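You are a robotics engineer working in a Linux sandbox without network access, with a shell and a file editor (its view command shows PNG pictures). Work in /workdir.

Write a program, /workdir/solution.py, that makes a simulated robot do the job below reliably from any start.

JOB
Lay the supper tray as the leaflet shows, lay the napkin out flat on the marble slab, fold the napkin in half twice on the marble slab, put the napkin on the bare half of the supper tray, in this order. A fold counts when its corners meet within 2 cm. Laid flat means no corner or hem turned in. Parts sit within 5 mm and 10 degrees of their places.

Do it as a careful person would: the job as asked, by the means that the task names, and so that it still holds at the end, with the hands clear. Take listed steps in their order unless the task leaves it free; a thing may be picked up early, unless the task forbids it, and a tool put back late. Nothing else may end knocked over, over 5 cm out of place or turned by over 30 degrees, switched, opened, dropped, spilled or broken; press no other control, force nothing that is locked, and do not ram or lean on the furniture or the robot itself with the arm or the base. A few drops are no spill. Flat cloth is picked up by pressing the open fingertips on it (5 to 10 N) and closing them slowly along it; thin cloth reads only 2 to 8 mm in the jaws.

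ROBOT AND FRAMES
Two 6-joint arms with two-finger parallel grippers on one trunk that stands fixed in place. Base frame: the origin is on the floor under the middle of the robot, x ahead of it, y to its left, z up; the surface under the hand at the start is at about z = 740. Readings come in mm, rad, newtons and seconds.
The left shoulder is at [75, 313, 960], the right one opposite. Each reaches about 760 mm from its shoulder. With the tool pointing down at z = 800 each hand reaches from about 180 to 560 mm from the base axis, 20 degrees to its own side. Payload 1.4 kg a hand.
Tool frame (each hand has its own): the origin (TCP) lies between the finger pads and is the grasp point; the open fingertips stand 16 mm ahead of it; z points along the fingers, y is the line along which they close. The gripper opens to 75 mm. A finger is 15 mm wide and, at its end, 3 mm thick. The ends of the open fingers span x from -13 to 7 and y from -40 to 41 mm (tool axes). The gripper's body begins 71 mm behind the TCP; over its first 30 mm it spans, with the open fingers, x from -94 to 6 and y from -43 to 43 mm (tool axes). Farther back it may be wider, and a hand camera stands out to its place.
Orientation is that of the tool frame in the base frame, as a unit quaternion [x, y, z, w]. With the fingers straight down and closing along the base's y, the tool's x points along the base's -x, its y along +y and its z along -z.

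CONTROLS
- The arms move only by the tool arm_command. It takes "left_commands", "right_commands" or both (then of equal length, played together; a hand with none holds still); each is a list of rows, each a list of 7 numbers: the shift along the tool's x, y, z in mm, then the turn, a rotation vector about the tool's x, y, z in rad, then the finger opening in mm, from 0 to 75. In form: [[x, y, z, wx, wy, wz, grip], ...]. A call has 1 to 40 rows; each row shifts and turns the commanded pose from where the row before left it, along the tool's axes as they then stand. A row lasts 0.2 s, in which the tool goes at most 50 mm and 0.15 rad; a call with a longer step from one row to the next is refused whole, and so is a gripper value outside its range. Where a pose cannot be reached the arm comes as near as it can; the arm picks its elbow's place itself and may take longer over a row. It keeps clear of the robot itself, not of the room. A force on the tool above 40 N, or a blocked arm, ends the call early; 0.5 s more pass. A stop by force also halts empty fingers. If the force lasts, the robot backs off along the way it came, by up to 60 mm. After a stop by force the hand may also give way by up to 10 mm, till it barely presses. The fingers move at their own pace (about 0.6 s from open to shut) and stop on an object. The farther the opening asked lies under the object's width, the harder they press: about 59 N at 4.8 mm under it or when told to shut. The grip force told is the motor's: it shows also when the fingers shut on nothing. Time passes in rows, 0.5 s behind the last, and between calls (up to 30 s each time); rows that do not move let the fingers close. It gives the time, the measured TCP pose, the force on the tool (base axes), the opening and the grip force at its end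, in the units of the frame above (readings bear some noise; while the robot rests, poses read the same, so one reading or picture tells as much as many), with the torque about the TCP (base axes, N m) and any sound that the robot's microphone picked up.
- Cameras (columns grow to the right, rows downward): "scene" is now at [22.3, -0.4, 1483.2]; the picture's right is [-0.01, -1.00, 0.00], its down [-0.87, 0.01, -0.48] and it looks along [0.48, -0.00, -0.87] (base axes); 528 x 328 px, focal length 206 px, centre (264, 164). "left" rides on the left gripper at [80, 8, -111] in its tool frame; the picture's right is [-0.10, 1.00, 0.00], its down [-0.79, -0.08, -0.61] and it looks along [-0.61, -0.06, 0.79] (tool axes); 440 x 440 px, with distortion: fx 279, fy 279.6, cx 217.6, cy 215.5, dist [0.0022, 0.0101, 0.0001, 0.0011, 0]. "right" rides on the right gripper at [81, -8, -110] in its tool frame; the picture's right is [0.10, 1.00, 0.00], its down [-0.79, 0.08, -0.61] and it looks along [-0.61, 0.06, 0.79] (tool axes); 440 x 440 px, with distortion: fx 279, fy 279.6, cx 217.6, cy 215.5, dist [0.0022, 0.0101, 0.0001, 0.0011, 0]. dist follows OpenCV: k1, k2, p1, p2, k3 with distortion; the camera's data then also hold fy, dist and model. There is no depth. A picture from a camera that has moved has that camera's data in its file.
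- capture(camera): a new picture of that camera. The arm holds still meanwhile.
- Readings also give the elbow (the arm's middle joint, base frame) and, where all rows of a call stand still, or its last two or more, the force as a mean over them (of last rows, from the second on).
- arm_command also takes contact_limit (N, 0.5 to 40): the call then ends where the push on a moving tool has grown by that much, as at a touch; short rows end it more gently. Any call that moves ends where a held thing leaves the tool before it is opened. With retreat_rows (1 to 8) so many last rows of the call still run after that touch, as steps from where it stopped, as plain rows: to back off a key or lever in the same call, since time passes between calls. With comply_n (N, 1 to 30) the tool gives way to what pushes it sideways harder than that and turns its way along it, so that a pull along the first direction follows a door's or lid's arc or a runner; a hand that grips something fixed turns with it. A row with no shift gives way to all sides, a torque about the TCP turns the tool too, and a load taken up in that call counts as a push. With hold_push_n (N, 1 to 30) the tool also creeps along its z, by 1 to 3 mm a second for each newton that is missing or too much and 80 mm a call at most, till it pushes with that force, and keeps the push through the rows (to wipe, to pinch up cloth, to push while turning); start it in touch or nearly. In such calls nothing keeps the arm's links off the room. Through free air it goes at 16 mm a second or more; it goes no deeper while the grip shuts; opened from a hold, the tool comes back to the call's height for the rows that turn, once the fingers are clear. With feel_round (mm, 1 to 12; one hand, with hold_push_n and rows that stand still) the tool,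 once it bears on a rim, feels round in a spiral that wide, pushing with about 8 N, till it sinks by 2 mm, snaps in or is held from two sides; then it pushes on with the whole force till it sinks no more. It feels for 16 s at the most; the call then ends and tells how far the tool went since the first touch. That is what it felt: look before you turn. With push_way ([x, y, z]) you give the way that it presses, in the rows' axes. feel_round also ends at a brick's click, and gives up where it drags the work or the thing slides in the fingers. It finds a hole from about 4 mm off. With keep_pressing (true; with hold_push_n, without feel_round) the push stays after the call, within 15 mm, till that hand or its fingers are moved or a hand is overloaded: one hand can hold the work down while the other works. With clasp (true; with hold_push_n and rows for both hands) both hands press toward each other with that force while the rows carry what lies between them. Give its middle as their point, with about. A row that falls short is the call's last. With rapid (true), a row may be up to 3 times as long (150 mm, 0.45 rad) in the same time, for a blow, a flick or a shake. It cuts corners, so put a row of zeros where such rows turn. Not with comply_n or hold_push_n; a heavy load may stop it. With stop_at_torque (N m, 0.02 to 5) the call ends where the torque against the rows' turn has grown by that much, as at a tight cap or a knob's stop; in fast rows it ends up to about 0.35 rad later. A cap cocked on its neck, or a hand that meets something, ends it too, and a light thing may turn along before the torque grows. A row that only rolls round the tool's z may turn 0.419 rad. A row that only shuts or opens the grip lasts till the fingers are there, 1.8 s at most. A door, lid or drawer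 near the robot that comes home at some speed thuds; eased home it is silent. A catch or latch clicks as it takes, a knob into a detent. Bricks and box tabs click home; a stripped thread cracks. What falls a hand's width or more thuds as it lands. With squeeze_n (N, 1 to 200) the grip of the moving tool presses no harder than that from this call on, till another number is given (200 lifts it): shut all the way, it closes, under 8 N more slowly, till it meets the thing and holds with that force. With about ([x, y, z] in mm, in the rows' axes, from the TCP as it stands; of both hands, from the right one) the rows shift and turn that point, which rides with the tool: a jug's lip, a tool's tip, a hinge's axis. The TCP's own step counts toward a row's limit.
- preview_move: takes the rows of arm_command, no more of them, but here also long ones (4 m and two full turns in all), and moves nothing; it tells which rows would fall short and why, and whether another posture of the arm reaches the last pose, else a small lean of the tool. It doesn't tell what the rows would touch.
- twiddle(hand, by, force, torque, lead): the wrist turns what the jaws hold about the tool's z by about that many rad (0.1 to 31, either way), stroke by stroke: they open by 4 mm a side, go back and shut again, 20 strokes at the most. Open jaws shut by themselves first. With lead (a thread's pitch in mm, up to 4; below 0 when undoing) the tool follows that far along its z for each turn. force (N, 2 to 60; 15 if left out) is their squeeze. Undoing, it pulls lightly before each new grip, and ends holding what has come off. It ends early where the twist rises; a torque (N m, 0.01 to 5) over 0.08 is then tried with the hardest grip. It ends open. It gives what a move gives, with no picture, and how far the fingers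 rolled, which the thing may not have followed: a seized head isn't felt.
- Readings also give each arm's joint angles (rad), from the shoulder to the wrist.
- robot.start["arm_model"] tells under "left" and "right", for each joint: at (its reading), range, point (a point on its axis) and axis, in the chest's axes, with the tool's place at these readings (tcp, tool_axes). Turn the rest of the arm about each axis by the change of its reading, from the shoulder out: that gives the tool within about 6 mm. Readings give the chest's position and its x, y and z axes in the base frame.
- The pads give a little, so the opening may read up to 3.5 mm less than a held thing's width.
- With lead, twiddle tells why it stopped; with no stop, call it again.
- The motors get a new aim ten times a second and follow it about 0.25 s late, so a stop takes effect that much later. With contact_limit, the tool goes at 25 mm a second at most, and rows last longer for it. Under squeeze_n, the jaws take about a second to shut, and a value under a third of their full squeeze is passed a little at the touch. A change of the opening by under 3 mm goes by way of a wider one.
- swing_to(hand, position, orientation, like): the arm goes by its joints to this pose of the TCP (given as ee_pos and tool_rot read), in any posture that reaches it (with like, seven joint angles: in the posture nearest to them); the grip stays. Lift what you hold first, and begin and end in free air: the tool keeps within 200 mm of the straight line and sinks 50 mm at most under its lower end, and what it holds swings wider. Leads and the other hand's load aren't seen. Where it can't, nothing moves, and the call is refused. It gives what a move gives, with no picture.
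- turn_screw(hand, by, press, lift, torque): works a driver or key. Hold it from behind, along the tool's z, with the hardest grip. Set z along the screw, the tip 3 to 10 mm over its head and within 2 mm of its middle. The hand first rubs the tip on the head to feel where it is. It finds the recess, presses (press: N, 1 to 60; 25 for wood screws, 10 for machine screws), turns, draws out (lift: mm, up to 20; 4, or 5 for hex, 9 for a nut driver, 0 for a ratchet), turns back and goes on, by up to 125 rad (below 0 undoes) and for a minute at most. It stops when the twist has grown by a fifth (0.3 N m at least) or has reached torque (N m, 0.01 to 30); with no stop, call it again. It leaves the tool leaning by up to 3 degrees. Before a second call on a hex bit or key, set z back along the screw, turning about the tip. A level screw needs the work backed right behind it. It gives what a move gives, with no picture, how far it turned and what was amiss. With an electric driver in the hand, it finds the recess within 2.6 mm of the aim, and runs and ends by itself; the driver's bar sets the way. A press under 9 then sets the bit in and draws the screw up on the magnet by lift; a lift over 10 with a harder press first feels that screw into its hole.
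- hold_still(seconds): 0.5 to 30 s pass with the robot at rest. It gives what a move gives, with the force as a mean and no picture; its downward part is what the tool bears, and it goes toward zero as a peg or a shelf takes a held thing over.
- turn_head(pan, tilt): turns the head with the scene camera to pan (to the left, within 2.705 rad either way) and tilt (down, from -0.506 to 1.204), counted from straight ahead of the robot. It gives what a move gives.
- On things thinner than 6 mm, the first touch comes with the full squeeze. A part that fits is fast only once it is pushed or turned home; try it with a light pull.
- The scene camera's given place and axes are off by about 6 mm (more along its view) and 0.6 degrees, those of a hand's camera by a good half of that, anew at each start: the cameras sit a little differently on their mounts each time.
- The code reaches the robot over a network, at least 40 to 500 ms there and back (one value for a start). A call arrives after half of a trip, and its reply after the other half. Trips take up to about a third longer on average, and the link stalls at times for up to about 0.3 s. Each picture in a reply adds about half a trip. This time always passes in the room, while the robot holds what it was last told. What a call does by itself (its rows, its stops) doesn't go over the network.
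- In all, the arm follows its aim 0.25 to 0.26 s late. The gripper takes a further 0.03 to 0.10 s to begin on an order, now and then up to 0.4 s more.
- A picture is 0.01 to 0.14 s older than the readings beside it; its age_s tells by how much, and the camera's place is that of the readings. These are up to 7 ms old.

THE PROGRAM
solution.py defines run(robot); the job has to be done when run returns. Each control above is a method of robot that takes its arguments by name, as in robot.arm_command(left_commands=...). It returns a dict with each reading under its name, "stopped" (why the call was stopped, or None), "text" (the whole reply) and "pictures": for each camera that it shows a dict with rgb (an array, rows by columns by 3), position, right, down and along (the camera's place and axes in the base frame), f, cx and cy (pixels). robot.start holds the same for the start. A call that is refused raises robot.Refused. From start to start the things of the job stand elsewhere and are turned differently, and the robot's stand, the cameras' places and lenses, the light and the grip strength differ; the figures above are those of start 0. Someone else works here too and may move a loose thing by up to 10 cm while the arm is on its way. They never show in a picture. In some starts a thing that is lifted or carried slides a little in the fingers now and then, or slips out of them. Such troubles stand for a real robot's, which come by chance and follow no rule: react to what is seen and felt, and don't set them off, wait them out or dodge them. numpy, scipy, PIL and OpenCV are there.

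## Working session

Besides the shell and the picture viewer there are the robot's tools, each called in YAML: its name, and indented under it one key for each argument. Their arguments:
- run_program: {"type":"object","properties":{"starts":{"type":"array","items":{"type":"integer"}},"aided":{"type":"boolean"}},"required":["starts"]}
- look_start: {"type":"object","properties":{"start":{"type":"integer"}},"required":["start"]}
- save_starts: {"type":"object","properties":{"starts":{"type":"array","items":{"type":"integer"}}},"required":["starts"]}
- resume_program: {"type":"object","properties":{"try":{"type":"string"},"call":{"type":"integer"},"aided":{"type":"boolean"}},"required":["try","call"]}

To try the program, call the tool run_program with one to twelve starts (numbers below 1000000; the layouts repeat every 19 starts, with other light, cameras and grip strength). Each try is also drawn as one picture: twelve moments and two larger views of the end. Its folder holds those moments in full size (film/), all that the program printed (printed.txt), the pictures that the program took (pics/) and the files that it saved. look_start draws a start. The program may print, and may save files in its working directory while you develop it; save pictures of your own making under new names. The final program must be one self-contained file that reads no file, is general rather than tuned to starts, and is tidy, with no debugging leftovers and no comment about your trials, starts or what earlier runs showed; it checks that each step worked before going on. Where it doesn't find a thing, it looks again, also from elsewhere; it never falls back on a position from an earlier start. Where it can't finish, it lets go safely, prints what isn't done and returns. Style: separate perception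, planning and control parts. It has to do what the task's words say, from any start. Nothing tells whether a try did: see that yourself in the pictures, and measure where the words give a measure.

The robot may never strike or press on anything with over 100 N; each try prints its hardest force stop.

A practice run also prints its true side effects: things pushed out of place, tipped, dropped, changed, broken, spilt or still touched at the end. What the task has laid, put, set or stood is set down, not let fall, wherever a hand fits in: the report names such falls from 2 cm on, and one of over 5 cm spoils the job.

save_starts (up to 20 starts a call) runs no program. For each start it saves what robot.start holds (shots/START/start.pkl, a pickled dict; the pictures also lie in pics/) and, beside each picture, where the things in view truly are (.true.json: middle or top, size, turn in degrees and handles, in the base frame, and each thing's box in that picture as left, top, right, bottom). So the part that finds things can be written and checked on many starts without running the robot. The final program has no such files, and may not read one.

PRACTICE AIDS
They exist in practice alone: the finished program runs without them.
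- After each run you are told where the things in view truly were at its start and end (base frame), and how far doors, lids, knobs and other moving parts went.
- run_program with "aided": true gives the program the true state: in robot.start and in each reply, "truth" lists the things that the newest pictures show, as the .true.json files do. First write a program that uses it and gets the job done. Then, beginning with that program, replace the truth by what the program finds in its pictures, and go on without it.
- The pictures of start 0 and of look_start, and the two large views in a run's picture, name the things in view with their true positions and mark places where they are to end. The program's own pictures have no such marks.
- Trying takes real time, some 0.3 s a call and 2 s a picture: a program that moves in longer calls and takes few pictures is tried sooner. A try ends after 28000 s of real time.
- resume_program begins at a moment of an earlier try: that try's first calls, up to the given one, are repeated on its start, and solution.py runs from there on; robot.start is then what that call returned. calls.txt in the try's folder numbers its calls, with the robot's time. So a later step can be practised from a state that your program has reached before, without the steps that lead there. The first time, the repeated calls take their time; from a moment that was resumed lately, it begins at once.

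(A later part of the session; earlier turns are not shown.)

```bash
cd /workdir && cat dev/p8_items.py dev/p9z_job.py
```

```text
# ======================================================================================
# The job: the tray
# ======================================================================================

class TrayWork:
    """Puts the items in their places on the tray."""

    SURE = 0.25     # an outline that fits this well is the thing

    def __init__(self, hands, table, views):
        self.hands, self.table, self.items = hands, table, make_items()
        self.tray, self.held = Tray(table.tray, self.items), None
        self.bounds = [130, table.tray.middle[1] - 250], [table.slab.middle[0] + 300, table.wall.middle[1] - 190]
        for item in self.items:
            pose, quality = item.search(views, *self.bounds)
            item.pose = pose if quality > 0.8 * self.SURE else None
        self.napkin = Napkin(views, table.slab.middle, self.tray).box()
        self.note_solids()

    def others(self, item=None):
        return [other.solid() for other in self.items if other is not item and other.pose]

    def note_solids(self, but=None):
        self.hands.solids = [*self.others(but), *self.tray.solids(), *self.table.solids()]
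        if self.napkin and all(self.napkin.distance(solid.middle) > 5 for solid in self.others()):
            self.hands.solids.append(self.napkin)

    def level(self, point):
        """The height of what bears things at that point."""
        decks = [(self.table.board, 10.0), (self.tray.box(), TRAY_FLOOR)]
        return TABLE_Z + sum(height for box, height in decks if box.distance(at_height(point, TABLE_Z + 5)) < 0)

    def resting_places(self, item, origin):
        """Flat, free spots on which the item can be set down for a new grip."""
        slab, board = self.table.slab, self.table.board
        spots = [self.tray.point([-45, 20, 0]), board.middle + board.axes @ [40, 0, 0], origin,
                 *(slab.middle + [[-80, 130, 0], [60, 135, 0], [130, 0, 0], [60, -150, 0]]), self.tray.point([-80, 60, 0])]
        spots = [at_height(spot, self.level(spot)) for spot in spots]
        around = [solid for solid in (self.napkin, self.table.leaflet, *self.others(item), *self.tray.solids()[:6]) if solid]
        rim = (item.ends[1] if item.stands else 60) * way(np.arange(8) * np.pi / 4)
        return [spot for spot in spots if clearance(spot[None] + 20 * UP, norm(rim[0]), around) > 10
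                and all(self.level(point) == spot[2] for point in spot + rim)]

    def find_tray(self):
        hands = self.hands
        for _ in range(2):
            views = hands.look_closely(self.tray.point([105, 0, 16]), [])
            if self.tray.refit(views, self.others()):
                self.note_solids()
                return views
            middle = self.tray.pose[0]
            views = hands.look_over(middle - 230, middle + 230)
            box, quality = find_plate(views, "tray", [170, 115, 11], middle - 130, middle + 130, TABLE_Z + 11, range(-30, 31, 5))
            self.tray = Tray(box, self.items) if quality > 0.15 else self.tray
        raise Trouble("the tray's rings are not in view")

    def find(self, item):
        """Looks closely where the item was; failing that around there, and then everywhere."""
        screens, was = self.others(item), item.pose[0] if item.pose else self.table.board.middle
        for reach in (0, 170, 2000):
            if reach:
                low, high = np.maximum(was[:2] - reach, self.bounds[0]), np.minimum(was[:2] + reach, self.bounds[1])
                pose, quality = item.search(self.hands.look_over(low, high), low, high, screens)
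                item.pose = pose if quality > 0.6 * self.SURE else None
            for _ in range(2 if item.pose else 0):
                self.note_solids()
                views = self.hands.look_closely(item.solid().middle, screens)
                pose, quality = item.search(views, item.pose[0] - 130, item.pose[0] + 130, screens)
                P("found", item.name, round(quality, 2), pose and ie(item, pose))  #D
                if quality < self.SURE:
                    break
                moved, levels = norm(pose[0] - item.pose[0]), self.level(pose[0]) + np.array([0] if item.stands else [0, 10])
                item.pose = item.settled(pose, views, levels, screens)
                if moved < 50:
                    return views
        raise Trouble(f"the {item.name} is not in view")

    def is_seated(self, item, views):
        if norm(item.pose[0] - self.tray.seat(item)[0]) > 25:
            return False
        for view in views:      # each picture is tied to the tray, so that the arm's play drops out
            known = self.tray.pose
            self.tray.refit([view], self.others())
            if view is not views[0]:
                view.shift(known[0] + known[1] @ item.seat - self.tray.point(item.seat))
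                self.tray.pose = known
        seat = self.tray.seat(item)
        item.pose = item.settled(item.pose, views, [seat[0][2] - item.resting(seat, 0)[0][2]], self.others(item))
        miss = item.pose[0] - seat[0]
        P("seated?", item.name, se(item, seat), item.pose[1][:, 2] * 57)  #D
        return norm(miss[:2]) < (4.5 if item.stands else 3.6) and miss[2] < 3.5 and item.pose[1][:, 2] @ seat[1][:, 2] > np.cos(0.08)

    def take(self, arm, item, opening, stops):
        hands = self.hands
        hands.travel(arm, stops[0], opening)
        pose, quality = item.fit_at_rest(item.pose, [arm.look()], self.others(item), 0.1)
        P("hover", round(quality, 2), ie(item, pose))  #D
        if quality < 0.5 * self.SURE or norm(pose[0] - item.pose[0]) > 8:
            raise Trouble(f"the {item.name} has been moved")
        place, axes = arm.model.pose(stops[-1])
        hands.move_straight(arm, (place + at_height(pose[0] - item.pose[0], 0), axes), 9)
        arm.settle(1.5, 3)
        arm.set_grip(np.r_[np.arange(opening - 4, 2 * item.radius - 4, -4), 0, 0])
        P("shut", arm.opening, arm.miss())  #D
        if not self.holds(arm, item):
            raise Trouble(f"the fingers missed the {item.name}")
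        self.held = between_fingers(compose(inverse(arm.pose()), pose))
        self.note_solids(but=item)
        arm.load = Balls(self.held[0] + np.outer(np.linspace(*item.ends, 6), self.held[1][:, 2]), max(item.radius, 12))
        arm.weight = item.weight
        hands.move_straight(arm, arm.model.pose(stops[0]), 10)
        self.see_held(arm, item)

    @staticmethod
    def holds(arm, item):
        return arm.holds() and -6 < arm.opening - 2 * item.radius < 4

    def see_held(self, arm, item, with_tray=False):
        """Renews the item's pose, for it may have slid, and gives that pose in the tool's axes."""
        if not self.holds(arm, item):
            raise Trouble(f"the {item.name} slipped")
        view = arm.look()
        item.pose, slid = item.fit_in_hand(self.held, view, self.others(item))
        held = compose(inverse(view.tool), item.pose)
        self.held = held if slid else self.held
        if with_tray and not self.tray.refit([view], self.others()) and arm.tips()[2] > TABLE_Z + HOVER:
            raise Trouble("the tray has been moved")
        P("seat" if with_tray else "held", "SLID" * slid, se(item, self.tray.seat(item)) + f" q {self.tray.quality:.2f}" if with_tray else ie(item, item.pose), held[0], held[1][0, 2] * 57.3 // 1)  #D
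        return held

    def bring(self, arm, held, target, height, step):
        """Moves the held item to that height above the target, and rights it as far as the arm can."""
        for share in (1, 0.5, 0):
            axes = turn(share * np.cross(arm.axes() @ held[1][:, 2], target[1][:, 2])) @ arm.axes()
            q, good = arm.model.solve(target[0] + np.outer([height, -3], UP) - axes @ held[0], axes, 0)
            if good.all() and arm_clearance(arm.model, q, arm.opening, self.hands.solids).min() > -2:
                break
        self.hands.move_straight(arm, arm.model.pose(q[0]), step)

    def set_down(self, arm, item, target):
        self.hands.travel(arm, plan_setting_down(arm.model, item, self.held, target, self.hands.solids)[0], step=28)
        self.bring(arm, self.see_held(arm, item), target, 14, 7)
        self.bring(arm, self.see_held(arm, item), target, -2, 3)
        item.pose = compose(arm.pose(), self.held)

    def seat(self, arm, item):
        """Lowers the item into its holder by sight; where it lands on the rim, it is lifted and tried again."""
        hands, tray = self.hands, self.tray
        hands.travel(arm, plan_setting_down(arm.model, item, self.held, tray.seat(item), hands.solids)[0], step=28)
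        held = self.see_held(arm, item, with_tray=True)
        self.bring(arm, held, tray.seat(item), 28, 7)
        held, drift, low_end = self.see_held(arm, item, with_tray=True), 0, item.ends[0] * item.stands
        for aside in ((0, 0), (0, 0), (2, 0), (-2, 0), (0, 2), (0, -2), (4, 0), (-4, 0)):
            self.bring(arm, held, tray.seat(item), 13, 4)
            held = self.see_held(arm, item, with_tray=True)
            foot, goal = held[0] + low_end * held[1][:, 2], tray.seat(item)[0] + arm.axes()[:, :2] @ aside * (1 if item.stands else 0.5)
            arm.steer(foot, goal - drift)
            hands.shift([arm], (tray.seat(item)[0][2] - 2 - compose(arm.pose(), held)[0][2]) * UP, 3)
            held = self.see_held(arm, item, with_tray=True)
            P("down", se(item, tray.seat(item)))  #D
            if item.pose[0][2] - tray.seat(item)[0][2] < 4:
                return
            drift = np.clip(drift + 0.5 * (item.pose[0] + low_end * item.pose[1][:, 2] - goal), -2, 2)
            hands.shift([arm], 16 * UP, 4)
        raise Trouble(f"the {item.name} doesn't go into its holder")

    def put_aside(self, arm, item, origin):
        """Sets a held item down wherever that can be done."""
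        if arm.tips()[2] < TABLE_Z + HOVER:
            self.hands.shift([arm], 50 * UP, 8)
        for spot in sorted(self.resting_places(item, origin[0]), key=lambda spot: norm(spot - arm.tips())):
            for axes in (compose(arm.pose(), self.held)[1], origin[1]):
                with suppress(Trouble):
                    return self.set_down(arm, item, item.resting((spot, axes), spot[2]))
        self.set_down(arm, item, origin)

    def release(self, arm):
        arm.load, arm.weight, self.held = None, 0.0, None
        arm.set_grip(np.minimum(arm.opening + np.array([4, 8, 12, 12]), 75))
        self.note_solids()
        if arm.tips()[2] < TABLE_Z + HOVER:
            closing = arm.axes()[:, 1]
            self.hands.shift([arm], HOVER * unit(UP - closing[2] * closing), 10)

    def move(self, item):
        """Takes the item to its seat, or to a place from which it can be taken there."""
        hands, origin, goal = self.hands, item.pose, self.tray.seat(item)
        self.note_solids(but=item)
        number, opening, stops, target = plan_transfer([arm.model for arm in hands.both], item, goal,
                                                       self.resting_places(item, origin[0]), hands.solids)
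        arm = hands.both[number]
        P("PLAN", item.name, arm.side, opening, target is goal, target[0], target[1][:, 2], arm.model.pose(stops[-1])[1][2])  #D
        self.note_solids()
        hands.park(hands.other(arm))
        try:
            self.take(arm, item, opening, stops)
            if target is goal:
                self.seat(arm, item)
            else:
                self.set_down(arm, item, target)
        except Trouble:
            if self.held and self.holds(arm, item):
                self.put_aside(arm, item, origin)
            elif self.held:
                item.pose = item.resting(compose(arm.pose(), self.held), TABLE_Z)
            raise
        finally:
            self.release(arm)

    def lay(self, item):
        reason = "it doesn't stay there"
        for _ in range(9):
            try:
                if self.is_seated(item, self.find(item)):
                    return
                self.move(item)
            except Trouble as trouble:
                P("TROUBLE", trouble, [a.stopped for a in self.hands.both])  #D
                reason = trouble
                self.find_tray()
        raise Trouble(f"the {item.name} is not in its place: {reason}")

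    def lay_all(self):
        self.find_tray()
        for item in self.items:
            self.lay(item)
        self.napkin = None
        self.note_solids()

    def check_all(self):
        """Looks at the laid tray again, and lays anew what has left its place."""
        views = self.find_tray()
        for item in self.items:
            item.pose = self.tray.seat(item)
        self.note_solids()
        fits = [item.fit_at_rest(item.pose, views, self.others(item), 0.1) for item in self.items]
        P('CHECK', [(round(quality, 2), round(norm(pose[0] - item.pose[0]), 1)) for item, (pose, quality) in zip(self.items, fits)])  #D
        for item, (pose, quality) in zip(self.items, fits):
            if quality < 0.5 * self.SURE or norm(pose[0] - item.pose[0]) > 7:
                self.lay(item)


# ======================================================================================
# The job as a whole
# ======================================================================================

# The first pictures: the hand's bearing, reach, height, roll, tilt and opening.
SURVEY = {"right": [(45, 300, 985, 0, 0, 75), (30, 400, 930, 60, 0, 75), (60, 380, 985, -20, 15, 0), (75, 380, 960, -70, 0, 75),
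                    (55, 330, 930, 20, -8, 0), (15, 280, 985, 40, 0, 75), (0, 260, 985, 0, 0, 75)],
          "left": [(70, 250, 985, 0, 0, 0), (52, 370, 985, -10, 12, 0), (40, 390, 950, -75, 0, 75), (30, 250, 985, 0, 0, 0),
                   (15, 380, 985, 0, 15, 0), (-5, 400, 930, 70, 0, 75), (-25, 250, 985, 0, 0, 0), (-45, 400, 950, 50, 0, 75),
                   (-25, 340, 890, 0, -15, 75), (10, 330, 990, -60, 0, 75)]}


def survey(hands):
    """Looks over the table with both hands and calibrates the arms by these pictures."""
    calibration, views = Calibration([arm.model for arm in hands.both]), []
    hands.travel(hands.left, hands.polar(hands.left, *SURVEY["left"][0][:5]), 0)
    for arm in (hands.right, hands.left):
        own = []
        for *pose, opening in SURVEY[arm.side]:
            hands.travel(arm, hands.polar(arm, *pose), opening)
            own.append(arm.look())
            calibration.add(own[-1])
        calibration.tips[arm.side] = find_fingertips([view for view in own if view.opening > 70])
        arm.model.white = find_white(own)
        views += own
    calibration.solve()
    table = Table(views)
    calibration.decks = [table.board, Box(table.tray.middle - 7 * UP, [160, 105, 4], table.tray.axes)]
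    calibration.solve((2, 1.2, 0.8, 0.6, 0.6, 0.6))
    DEV.note('models', **{a.side: dict(errors=a.model.errors) for a in hands.both})  #D
    return Table(views), views


def run(robot):
    hands = Hands(robot)
    undone = ["lay the tray", "lay the napkin flat", "fold it twice", "put it on the tray", "check the tray"]
    try:
        table, views = survey(hands)
        tray_work = TrayWork(hands, table, views)
        tray_work.lay_all()
        undone.pop(0)
        napkin_work = NapkinWork(hands, table, tray_work.tray)
        napkin_work.lay_flat()
        undone.pop(0)
        napkin_work.fold_twice()
        undone.pop(0)
        tray_work.check_all()
        napkin_work.put_on(tray_work.tray)
        undone.pop(0)
        tray_work.check_all()
    except (Trouble, robot.Refused) as trouble:
        print(f"Not done: {', '.join(undone)} ({trouble})")
    finally:
        hands.withdraw()
    finish(hands, tray_work)  #D
```

```bash
cd /workdir && cat dev/p9_cloth.py dev/p5_clothplan.py
```

```text
# ======================================================================================
# The job: the napkin
# ======================================================================================

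STUB = 30.0             # this much of a pinched hem stands between the fingers
TAUT = 9.0              # each hand is told to go this much farther than a held hem lets it


class NapkinWork:
    """Corners are counted anticlockwise from the near right one."""

    def __init__(self, hands, table, tray):
        self.hands, self.slab, self.tray = hands, table.slab.middle, tray
        self.turned, self.mishaps = False, 0
        board_edge = table.board.middle[1] - np.abs(table.board.axes[1]) @ table.board.half
        left = min(self.slab[1] + 15, self.slab[1] / 2 + 112, board_edge - 160)
        self.middle = at_height([max(402, self.slab[0] - 42), max(left, self.slab[1] - 45)], TABLE_Z)

    def look(self, middle=None, half=(165, 165)):
        """Looks where the napkin should be; if it isn't all there, looks again where it is seen."""
        hands, middle = self.hands, self.middle if middle is None else middle
        for _ in range(2):
            hands.park(hands.right)
            points = middle + np.array(combinations(*np.outer(half, np.linspace(-1, 1, 7)), [0])).T
            views = hands.look_at(hands.left, points, 130 + 1.45 * max(half), 0)
            self.views = views  #D
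            try:
                self.napkin = Napkin(views, middle, self.tray)
                if self.napkin.all_seen:
                    break
            except Trouble:
                middle = at_height(self.slab - [0, 110, 0], TABLE_Z)
                self.napkin = Napkin(hands.look_over(middle - [220, 380, 0], middle + [220, 380, 0]), middle, self.tray, 420)
            P('AGAIN', self.napkin.middle - middle)  #D
            middle = at_height(self.napkin.middle, middle[2])
        return self.napkin

    def plan_hems(self, takes, laters, bite=28.0, dip=0.5):
        """Pinches for the left hand or for both. A take is a corner, its neighbour, and the distance from the corner.

        The inner finger comes down a bite from the hem; after a mishap the pinch is varied."""
        bite, dip, further = np.array([bite, dip, 0]) + [(0, 0, 0), (0, 0, 4), (4, -1, 8), (-3, 1.5, 0)][self.mishaps % 4]
        hems = [self.napkin.hem_point(corner, toward, distance + further) for corner, toward, distance in takes]
        wishes = [(point + (bite / 2 - 6) * inward, inward, later) for (point, inward), later in zip(hems, laters)]
        return self.hands.plan_touches(self.hands.both[:len(takes)], wishes, pinch_track(bite + 12, bite / 2 - 1, dip))

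    def lay_down(self, arm):
        hands, closing = self.hands, way(heading(arm.axes()[:, 1]))
        outward = closing * np.sign(closing @ (arm.tips() - self.napkin.middle))
        if arm.tips()[2] > TABLE_Z + 60:
            outward = unit([-1, 0.7 if arm is hands.left else -0.7, 0])
            hands.park(hands.other(arm))
            hands.carry([arm], [[(self.middle + d * outward + z * UP, arm.axes())] for d, z in ((-60, 240), (130, 12))], 20)
        hands.let_go([arm], outward)

    def put_down(self):
        """After a mishap: a hand that still holds cloth lays it down, and both hands rise."""
        for arm in sorted(self.hands.both, key=Arm.holds):
            if arm.holds():
                with suppress(Trouble):
                    self.lay_down(arm)
            if arm.holds() or arm.tips()[2] < TABLE_Z + 65:
                arm.set_grip([15, 30, 45])
                with suppress(Trouble):
                    self.hands.shift([arm], 55 * UP, 12)

    def draw_out(self):
        """Pulls the crumpled napkin by its far left part, so that two corners lie apart and within reach."""
        hands, arms, napkin = self.hands, [self.hands.left], self.napkin
        inward = unit(napkin.middle - napkin.corners[2])
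        point = napkin.corners[2] + 30 * inward
        hands.pinch(arms, hands.plan_touches(arms, [(point, inward, None)], pinch_track(50, 1, 0), 1))
        pull = self.middle + [70, 112, 0] - point
        hands.glide(arms, [0.1 * pull + 20 * UP, 0.95 * pull + 20 * UP, pull], 15)
        hands.glide(arms, [30 * UP, 80 * UP], 10, [15, 30, 45])

    def plan_spread(self, first, second, insets):
        chord = wrap(heading(self.napkin.corners[first] - self.napkin.corners[second]) - np.pi / 2)
        takes = [(first, second, insets[0]), (second, first, insets[1])]
        inwards = np.array([heading(self.napkin.hem_point(*take)[1]) for take in takes])
        turns = -chord - wrap(inwards - chord, np.pi)
        laters = [(self.middle + [-120, y, 0], angle, 0) for y, angle in zip((110, -110), inwards + turns)]
        return self.plan_hems(takes, laters), turns, NAPKIN_SIDE - sum(insets)

    def spread(self):
        """Lifts the napkin by two corners, lets it hang with a taut hem and lays it down toward the robot."""
        hands, arms, middle = self.hands, self.hands.both, self.middle
        plan, turns, width = self.choose_spread()
        starts, held = hands.pinch(arms, plan)
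        between, centre = starts[0] - starts[1], starts.mean(0)
        chord, half = wrap(heading(between) - np.pi / 2), norm(between) / 2 + 4

        def station(point, share=1.0):
            across = half * way((1 - share) * chord + np.pi / 2)
            return [(point + side * across, about(UP, share * turned) @ axes) for side, turned, axes in zip((1, -1), turns, held)]

        above, hang = at_height(centre + 70 * unit(self.napkin.middle - centre), 880), middle + [80, 0, 300]
        hands.carry(arms, [station(above, 0), station(at_height((above + middle) / 2, 980), 0.4),
                           station(middle + [20, 0, 290], 0.8), station(hang)], 25)
        while (arms[1].miss() - arms[0].miss())[1] / 2 < TAUT - 2 and half < width / 2 + TAUT:
            half = min(half + 8, width / 2 + TAUT)
            hands.carry(arms, [station(hang)], 6)
        path = [(168, 295), (166, 266), (105, 242), (22, 158), (-58, 78), (-122, 10)]
        hands.carry(arms, [station(middle + [x, 0, z]) for x, z in path], 15)
        hands.let_go(arms, way(np.pi), length=37)
        self.turned = self.napkin.area > 0.6 * NAPKIN_SIDE ** 2

    def turn_hem_out(self):
        """Both hands scoop the near hem outward, where it has fallen back over the cloth."""
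        hems = [self.napkin.hem_point(*take) for take in ((3, 0, 40), (0, 3, 40))]
        depths = np.clip((NAPKIN_SIDE - self.napkin.sides()[[2, 0]]) / 2 + 24, 36, 50)
        self.hands.smooth(self.hands.both, [(point + depth * inward, -inward) for (point, inward), depth in zip(hems, depths)], SCOOP)

    def stroke(self, point, outward, *manner):
        """Strokes with the nearer hand, or with the other if that one can't."""
        for arm in self.hands.nearer_first(point):
            try:
                self.hands.park(self.hands.other(arm))
                return self.hands.smooth([arm], [(point, outward)], *manner)
            except Trouble as trouble:
                P("TROUBLE stroke", trouble)  #D
                self.put_down()

    def iron_corner(self, corner, dent):
        (point, first), (_, second) = [self.napkin.hem_point(corner, (corner + side) % 4, 0) for side in (1, -1)]
        inward = unit(first + second)
        self.stroke(point + max(48, 1.6 * dent + 12) * inward, -inward)

    def iron_corners(self):
        for corner, dent in enumerate(self.napkin.dents()[0]):
            if dent > 12:
                self.iron_corner(corner, dent)

    def lay_flat(self, steps=()):
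        steps, self.turned = list(steps), False
        for _ in range(14):
            napkin = self.look()
            right, far, left, near = napkin.sides() / NAPKIN_SIDE
            if self.turned and napkin.is_spread() and steps[-2:] != [self.iron_corners] * 2:
                if napkin.dents()[0].max() < (20 if steps[-1] == self.iron_corners else 12):
                    return
                steps.append(self.iron_corners)
            elif self.mishaps and norm(napkin.middle - self.middle) > 70 / self.mishaps and steps[-1] != self.centre:
                steps.append(self.centre)
            elif not steps or napkin.area < 0.6 * NAPKIN_SIDE ** 2 and steps[-3:] == [self.spread] * 3:
                steps.append(self.draw_out)
            elif min(far, near) > 0.92 and 0.76 < min(right, left) < 0.93 and steps[-2:] != [self.turn_hem_out] * 2:
                steps.append(self.turn_hem_out)
            else:
                steps.append(self.spread)
            P("STEP", steps[-1].__name__)  #D
            self.attempt(steps[-1])
        raise Trouble("the napkin doesn't lie flat")

    def slide(self, shift):
        """Presses both fingertips on the napkin's leading side and draws it along."""
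        napkin, ahead = self.napkin, unit(shift)
        point = napkin.middle + 0.55 * min(((napkin.hull - napkin.middle) @ ahead).max(), 160) * ahead
        P('SLIDE', shift)  #D
        self.hands.smooth([self.hands.left], [(point, ahead)], np.array([[0, 0, 0, 50], [norm(shift), 0, 0, 50]]))

    def centre(self):
        self.slide(self.middle - self.napkin.middle)

    def attempt(self, step):
        try:
            step()
            self.mishaps = 0
        except Trouble as trouble:
            P("TROUBLE", trouble, [a.stopped for a in self.hands.both])  #D
            self.mishaps += 1
            self.put_down()
        return not self.mishaps

    def choose_spread(self):
        napkin = self.napkin
        crumpled = napkin.area < 0.6 * NAPKIN_SIDE ** 2
        for first, second in [(3, 0), (1, 0), (0, 1)] if crumpled else [(1, 0), (0, 1), (3, 0)]:
            try:
                return self.plan_spread(first, second, (32, 12) if crumpled else (12, 12))
            except Trouble:
                continue
        raise Trouble("no two corners are within reach")

    def fold(self, arms, takes, lift, drag, bite, dip, stubs, aside, height, lean):
        """Takes an edge over to the opposite one, and follows that one if it slides meanwhile."""
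        hands, napkin = self.hands, self.napkin
        sources, goals = np.swapaxes([napkin.counterparts(*take) for take in takes], 0, 1)
        ahead = unit((goals - sources).sum(0))
        across, sides = np.cross(UP, ahead), np.linspace(1, -1, len(arms))[:, None] * (len(arms) - 1)
        laters = [(goal - (drag + 20) * ahead + 20 * UP, heading(ahead), 2) for goal in goals]
        starts, held = hands.pinch(arms, self.plan_hems(takes, laters, bite, dip))
        if max(arm.opening for arm in arms) > 5.5:
            raise Trouble("the cloth is wedged between the fingertips")
        if len(arms) == 1 and arms[0].opening < 1.85 and self.mishaps < 2:
            raise Trouble("the fingers hold one layer only")
        held = [about(UP, wrap(heading(ahead) - heading(axes[:, 1]), np.pi)) @ axes for axes in held]
        aside += (starts + [arm.miss() for arm in arms] - sources).mean(0) @ across
        P('ASIDE', round(aside, 1), round(bite))  #D

        def go(ends, forward, *path, step=10):
            hands.carry(arms, [[(end + d * forward + z * UP, about(np.cross(UP, forward), share * lean) @ axes)
                                for end, axes in zip(ends, held)] for d, z, share in path], step)

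        def follow(views, known):
            return [napkin.motion([view], ahead, *motion) for view, motion in zip(views, known)]

        def landing():
            ends = np.array([spin @ goal + shift for goal, (spin, shift) in zip(goals, motions)])
            leftward = unit(ends[0] - ends[-1] + motions[0][0] @ across)
            forward = np.cross(leftward, UP)
            return ends.mean(0) + (sides * half + aside) * leftward - np.outer(stubs, forward), forward

        go(starts + TAUT * sides * across, ahead, *lift)
        views = [arm.look() for arm in arms]
        motions = follow(views, [napkin.motion(views, ahead, np.eye(3), -drag * ahead, 7.5 + drag / 2.4)] * len(arms))
        watched(napkin, motions, goals, arms)  #D
        if len(arms) == 1 and napkin.still_lies(views[0], takes[0][0]):
            go(starts, ahead, (30, 50, 0), (0, 11, 0))
            hands.let_go(arms, -ahead, 10)
            raise Trouble("a layer of the napkin stayed behind")
        half = norm(arms[0].tips() + arms[0].miss() - arms[-1].tips() - arms[-1].miss()) / 2 + 2
        if len(arms) == 2:
            go(starts + TAUT * sides * across, ahead, (0, 112, 0), (-8, 93, 0))     # lays the cloth back down beyond its middle
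        free = NAPKIN_SIDE / 2 - STUB
        go(*landing(), (4 - free, free - 6, 0.2), (-0.55 * free, 0.78 * free, 0.55), (-0.27 * free, 0.43 * free, 0.9))
        motions = follow([arm.look() for arm in arms], motions)
        watched(napkin, motions, goals, arms)  #D
        ends, forward = landing()
        go(ends, forward, (-10, height + 10, 1), (-3, height, 1), (0, height, 1), step=5)
        for arm in arms:
            arm.settle(1.5, 3)
        hands.let_slip(arms, forward)
        return ends + np.outer(stubs, forward), forward

    def fold_away(self):
        """The first fold: both hands take the near hem to the far one."""
        hands, self.flat = self.hands, self.napkin.weave
        lacking = at_height([258, self.tray.pose[0][1] + 148, 0] - self.napkin.frame()[[0, 3]].min(0), 0)
        if lacking.max() > 18:
            self.slide(np.maximum(lacking, 0))
            self.look()
        hems, forward = self.fold(hands.both, [(3, 0, 19), (0, 3, 24)], lift=[(0, 25, 0), (0, 80, 0), (0, 160, 0), (15, 124, 0)],
                                  drag=92, bite=29, dip=0.5, stubs=(19, 35), aside=5.5, height=17, lean=0)
        self.attempt(lambda: hands.smooth(hands.both, [(hem - 60 * forward + UP, forward) for hem in hems]))
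        self.look(hems.mean(0) - 70 * forward, (95, 165))
        P('STAGE fold1')  #D

    def hang_out(self):
        """Lifts the halved napkin by its fold, so that a turned hem drops out, and lays it down again."""
        hands, arms = self.hands, self.hands.both
        hems = [self.napkin.hem_point(*take) for take in ((3, 0, 18), (0, 3, 18))]
        plan = hands.plan_touches(arms, [(point + 5 * inward, inward, None) for point, inward in hems], pinch_track(42, 17, 1.5))
        starts, held = hands.pinch(arms, plan, 9)
        ahead = unit(hems[0][1] + hems[1][1])
        ends = starts + np.outer([TAUT, -TAUT], np.cross(UP, ahead))
        path = (0, 25), (25, 84), (84, 150), (160, 150), (158, 128), (97, 104), (50, 60), (0, 12)
        hands.carry(arms, [[(end + d * ahead + z * UP, axes) for end, axes in zip(ends, held)] for d, z in path], 12)
        hands.let_go(arms, -ahead, 12, 34)
        self.look(self.napkin.middle, (95, 165))
        P('STAGE fold1')  #D

    def fold_leftward(self):
        """The second fold: the left hand takes both layers of the right edge to the left one."""
        right, _, left, _ = self.napkin.sides()
        bite = self.V['bite']  #D
        (hem,), forward = self.fold([self.hands.left], [(0, 1, min(right, left + 8) - 61)], lift=[(0, 25, 0), (30, 62, 0), (80, 85, 0)],
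                                    drag=9, bite=bite, dip=2, stubs=(bite - 2.5,), aside=-4.5, height=25, lean=1.1)
        self.look(hem - 70 * forward, (95, 95))
        P('STAGE fold2')  #D
        self.iron_open_corner()

    def iron_open_corner(self):
        napkin = self.napkin
        point, inward = napkin.hem_point(2, 3, 25)
        outward = unit(0.6 * np.cross(UP, inward) - inward)
        for distance in (115, 55) if napkin.evenness(2, 65, 85) < 0.27 else (60,):
            self.stroke(point - distance * outward + 2 * UP, outward)
        self.look(napkin.middle + 15 * outward, (95, 95))
        P('STAGE ironed', self.napkin.is_folded(2))  #D

    def even_up(self):
        """Works the top layer outward where it stays short of the lower ones."""
        for _ in range(3):
            gap, point, inward = max((self.napkin.shortfall(toward, self.flat) for toward in (1, 3)), key=lambda found: found[0])
            if not 13 < gap < 45:
                break
            plog('even', round(gap), np.round(inward[:2]))  #D
            self.stroke(point + (gap + 11 - min(gap, 18) / 2) * inward + UP, -inward, shuffle_track(min(gap, 18)), 9)
            self.look(self.napkin.middle, (95, 95))
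            P('STAGE even')  #D

    def move_to_tray(self):
        """Takes the folded napkin by its closed corner and draws it over the tray's rim."""
        hands, arms, frame, bare = self.hands, [self.hands.left], self.napkin.frame(), self.tray.point([-58, 5, 0])
        inward, ahead = unit(frame[2] - frame[0]), way(-0.75 * np.pi)
        wish = frame[0] + 13 * inward, inward, (bare, heading(-ahead), 0)
        (start,), (held,) = hands.pinch(arms, hands.plan_touches(arms, [wish], pinch_track(48, 24, 2), 10))
        held = about(UP, wrap(heading(-ahead) - heading(inward))) @ held
        goal = at_height(bare + 73 * ahead, TABLE_Z)
        bend = goal - 70 * ahead + 46 * UP
        for point in [start + [0, -20, 40], bend + [0, 120, 0], bend, goal + 20 * UP]:
            if point[1] < start[1] or point[2] < TABLE_Z + 30:
                hands.carry(arms, [[(point, held)]], 12)
                plog('carried', tp(arms))  #D
        hands.let_go(arms, ahead, 19, 30)

    def fold_twice(self):
        steps = []
        for _ in range(12):
            napkin = self.napkin
            if napkin.is_folded(2):
                return self.even_up()
            if napkin.is_spread():
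                steps.append(self.fold_away)
            elif napkin.misshape(1) < 45:
                even = napkin.is_folded(1) or steps.count(self.hang_out) > 1
                steps.append(self.fold_leftward if even else self.hang_out)
            elif napkin.area > 0.4 * NAPKIN_SIDE ** 2:
                self.lay_flat([self.fold_away])
                continue
            elif steps.count(self.iron_open_corner) < 2:
                steps.append(self.iron_open_corner)
            else:
                break
            if not self.attempt(steps[-1]):
                self.look(napkin.middle)
        raise Trouble("the napkin's corners don't meet")

    def put_on(self, tray):
        self.tray, bare = tray, tray.point([-64, 0, TRAY_FLOOR])
        self.look(self.napkin.middle, (95, 95))
        for _ in range(4):
            moved = self.attempt(self.move_to_tray)
            napkin = self.look(bare if moved else self.napkin.middle, (95, 95))
            P('STAGE tray', napkin.middle - bare, napkin.sides())  #D
            if np.abs(napkin.middle - bare)[:2].max() < 30:
                return
        raise Trouble("the napkin isn't on the tray's bare half")


# ======================================================================================
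# Planning: hands on the cloth
# ======================================================================================

PINCH_OPENING = 40.0


def pinch_track(opening=PINCH_OPENING, slide=13.0, dip=0.5):
    """A track has rows of: the hand's way ahead, its rise, the lean that lowers the hind finger, and the opening."""
    return np.array([[0, 0, dip / opening, opening], [slide, 0, dip / opening, 0]])


def shuffle_track(gap):
    """The front finger stands on a lower layer that shows by this gap; the hind one draws the top layer toward it."""
    opening, closing = gap + 13, gap + 4
    return np.array([[0, 0, 0, opening], [closing / 2, 0, 0, opening - closing]])


STROKE = np.array([[0, 0, 0.05, 0], [9, 0, 0.05, 10], [45, 0, 0.05, 70]])
SCOOP = np.array([[0, 0, 0.03, 0], [11, 0, 0.03, 17], [21, 6, 0.3, 38], [31, 6, 0.22, 55], [41, 1, 0.04, 73]])


def touch_options(model, point, ahead, later, track, solids, weight):
    """Costs and motor angles (hovering, just above, along the track) of the ways to touch at a point, best first.

    The fingers are to move along ahead. later is a place where they must be able to move along another heading,
    that heading, and the cost of having to lean otherwise there."""
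    pleat = heading(ahead) + np.pi / 2
    yaw, tilt = combinations(pleat + np.radians(np.arange(-180, 180, 7.5)), np.radians(np.arange(-20, 50, 5.0)))
    stops = np.vstack([track[0], track[0], track, track[-1]])
    stops[[0, 1, -1], 1] += 14
    axes = about(way(pleat + wrap(yaw - pleat, np.pi))[:, None], -stops[:, 2]) @ tool_axes(yaw, tilt)[:, None]
    places = point + stops[:, :2] @ [ahead, UP] - axes @ TIPS
    places[:, 0] -= 52 * axes[:, 0, :, 2]
    q, good = model.solve(places, axes)
    cost = np.abs(tilt) + tilt ** 2 + 0.15 * q[:, 1, 5] ** 2 + weight * np.abs(wrap(yaw - pleat, np.pi))
    if later is not None:
        place, later_yaw = later[0], yaw + later[1] - heading(ahead)
        then, reached = model.solve(place - tool_axes(later_yaw, tilt) @ TIPS, tool_axes(later_yaw, tilt))
        roll = wrap(later_yaw - model.kin.bearing(place))
        cost = cost + 4 * np.maximum(np.abs(roll) - 1.85, 0) + later[2] * ~(reached & (then[:, 2] > 0.75) & (tilt > -0.1))
    q, cost = q[good.all(1), :-1], cost[good.all(1)]
    room = np.min([arm_clearance(model, q[:, k], opening, solids) for k, opening in enumerate(stops[:-1, 3])], 0)
    order = np.argsort(np.where(room > 3, cost, np.inf))[:(room > 3).sum()]
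    return cost[order], q[order]


def best_together(models, options):
    """The cheapest of each arm's options such that the arms stay well apart; None if there is none."""
    if not all(len(cost) for cost, _ in options):
        return None
    if len(models) == 1:
        return [options[0][1][0]]
    coarse = np.r_[0, 1, 28:30, 30:39:2, 39:42, 44:55]
    (first, radii), (second, _) = [model.balls(q[:150], PINCH_OPENING, False) for model, (_, q) in zip(models, options)]
    first, second, radii = first[..., coarse, :], second[..., coarse, :], radii[coarse]
    costs = options[0][0][:150, None] + options[1][0][:150]
    order, best, choice = np.argsort(costs, axis=None), np.inf, None
    for start in range(0, len(order), 300):
        a, b = np.unravel_index(order[start:start + 300], costs.shape)
        if costs[a[0], b[0]] >= best:
            break
        spare = gap_between(first[a], radii, second[b], radii).min(1) - ARM_GAP
        total = costs[a, b] + np.where(spare > 6, np.maximum(30 - spare, 0) / 60, np.inf)
        if total.min() < best:
            best, choice = total.min(), [options[0][1][a[total.argmin()]], options[1][1][b[total.argmin()]]]
    return choice


def plan_touches(models, wishes, track, solids, weight=3.0):
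    """Each arm's motor angles, and the openings, for wishes of a point, a way ahead and a later need."""
    found = best_together(models, [touch_options(model, *wish, track, solids, weight) for model, wish in zip(models, wishes)])
    if not found:
        raise Trouble("the napkin can't be reached there")
    return found, track[:, 3]


def plan_carry(models, starts, stations, solids, step):
    """Paths that take the fingertips through stations (a point and wanted axes for each hand), leaning as needed."""
    twist, lean, aside = combinations(np.radians([-90, -60, -40, -25, -12, 0, 12, 25, 40, 60, 90]),
                                      np.radians(np.arange(-36, 79, 6)), np.radians([-30, -15, 0, 15, 30]))
    paths = [[q] for q in starts]
    for station in stations:
        options = []
        for model, path, (point, wanted) in zip(models, paths, station):
            place, before = model.pose(path[-1])
            bearing = model.kin.bearing(point)
            axes = about(way(bearing), aside) @ about(way(bearing - np.pi / 2), lean) @ about(UP, twist) @ wanted
            spin = turn_vector(before.T @ axes)
            share = np.array([[1 / 3], [2 / 3], [1.0]])
            axes = before @ turn(spin[:, None] * share)
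            tips = place + before @ TIPS
            q, good = model.solve(tips + (point - tips) * share - axes @ TIPS, axes)
            cost = 1.3 * np.abs(twist) + 0.6 * np.hypot(lean, aside) + 0.3 * norm(spin) + 2 * np.maximum(0.75 - q[:, -1, 2], 0)
            q, cost = q[good.all(1)], cost[good.all(1)]
            cost = cost + np.where(arm_clearance(model, q, PINCH_OPENING, solids).min(1) > 4, 0, np.inf)
            order = np.argsort(cost)[:np.isfinite(cost).sum()]
            options.append((cost[order], q[order]))
        found = best_together(models, options)
        if not found:
            P("carry", np.round(station[0][0]), [len(c) for c, _ in options])  #D
            raise Trouble("the napkin can't be carried there")
        ends = [q[-1] for q in found]
        lines = [np.array([path[-1], *straight_path(model, path[-1], [model.pose(end)], step)])
                 for model, path, end in zip(models, paths, ends)]
        for path, line in zip(paths, lines):
            path += list(resample(line, np.arange(len(line)), max(map(len, lines)))[1:])
    return [path[1:] for path in paths]
```

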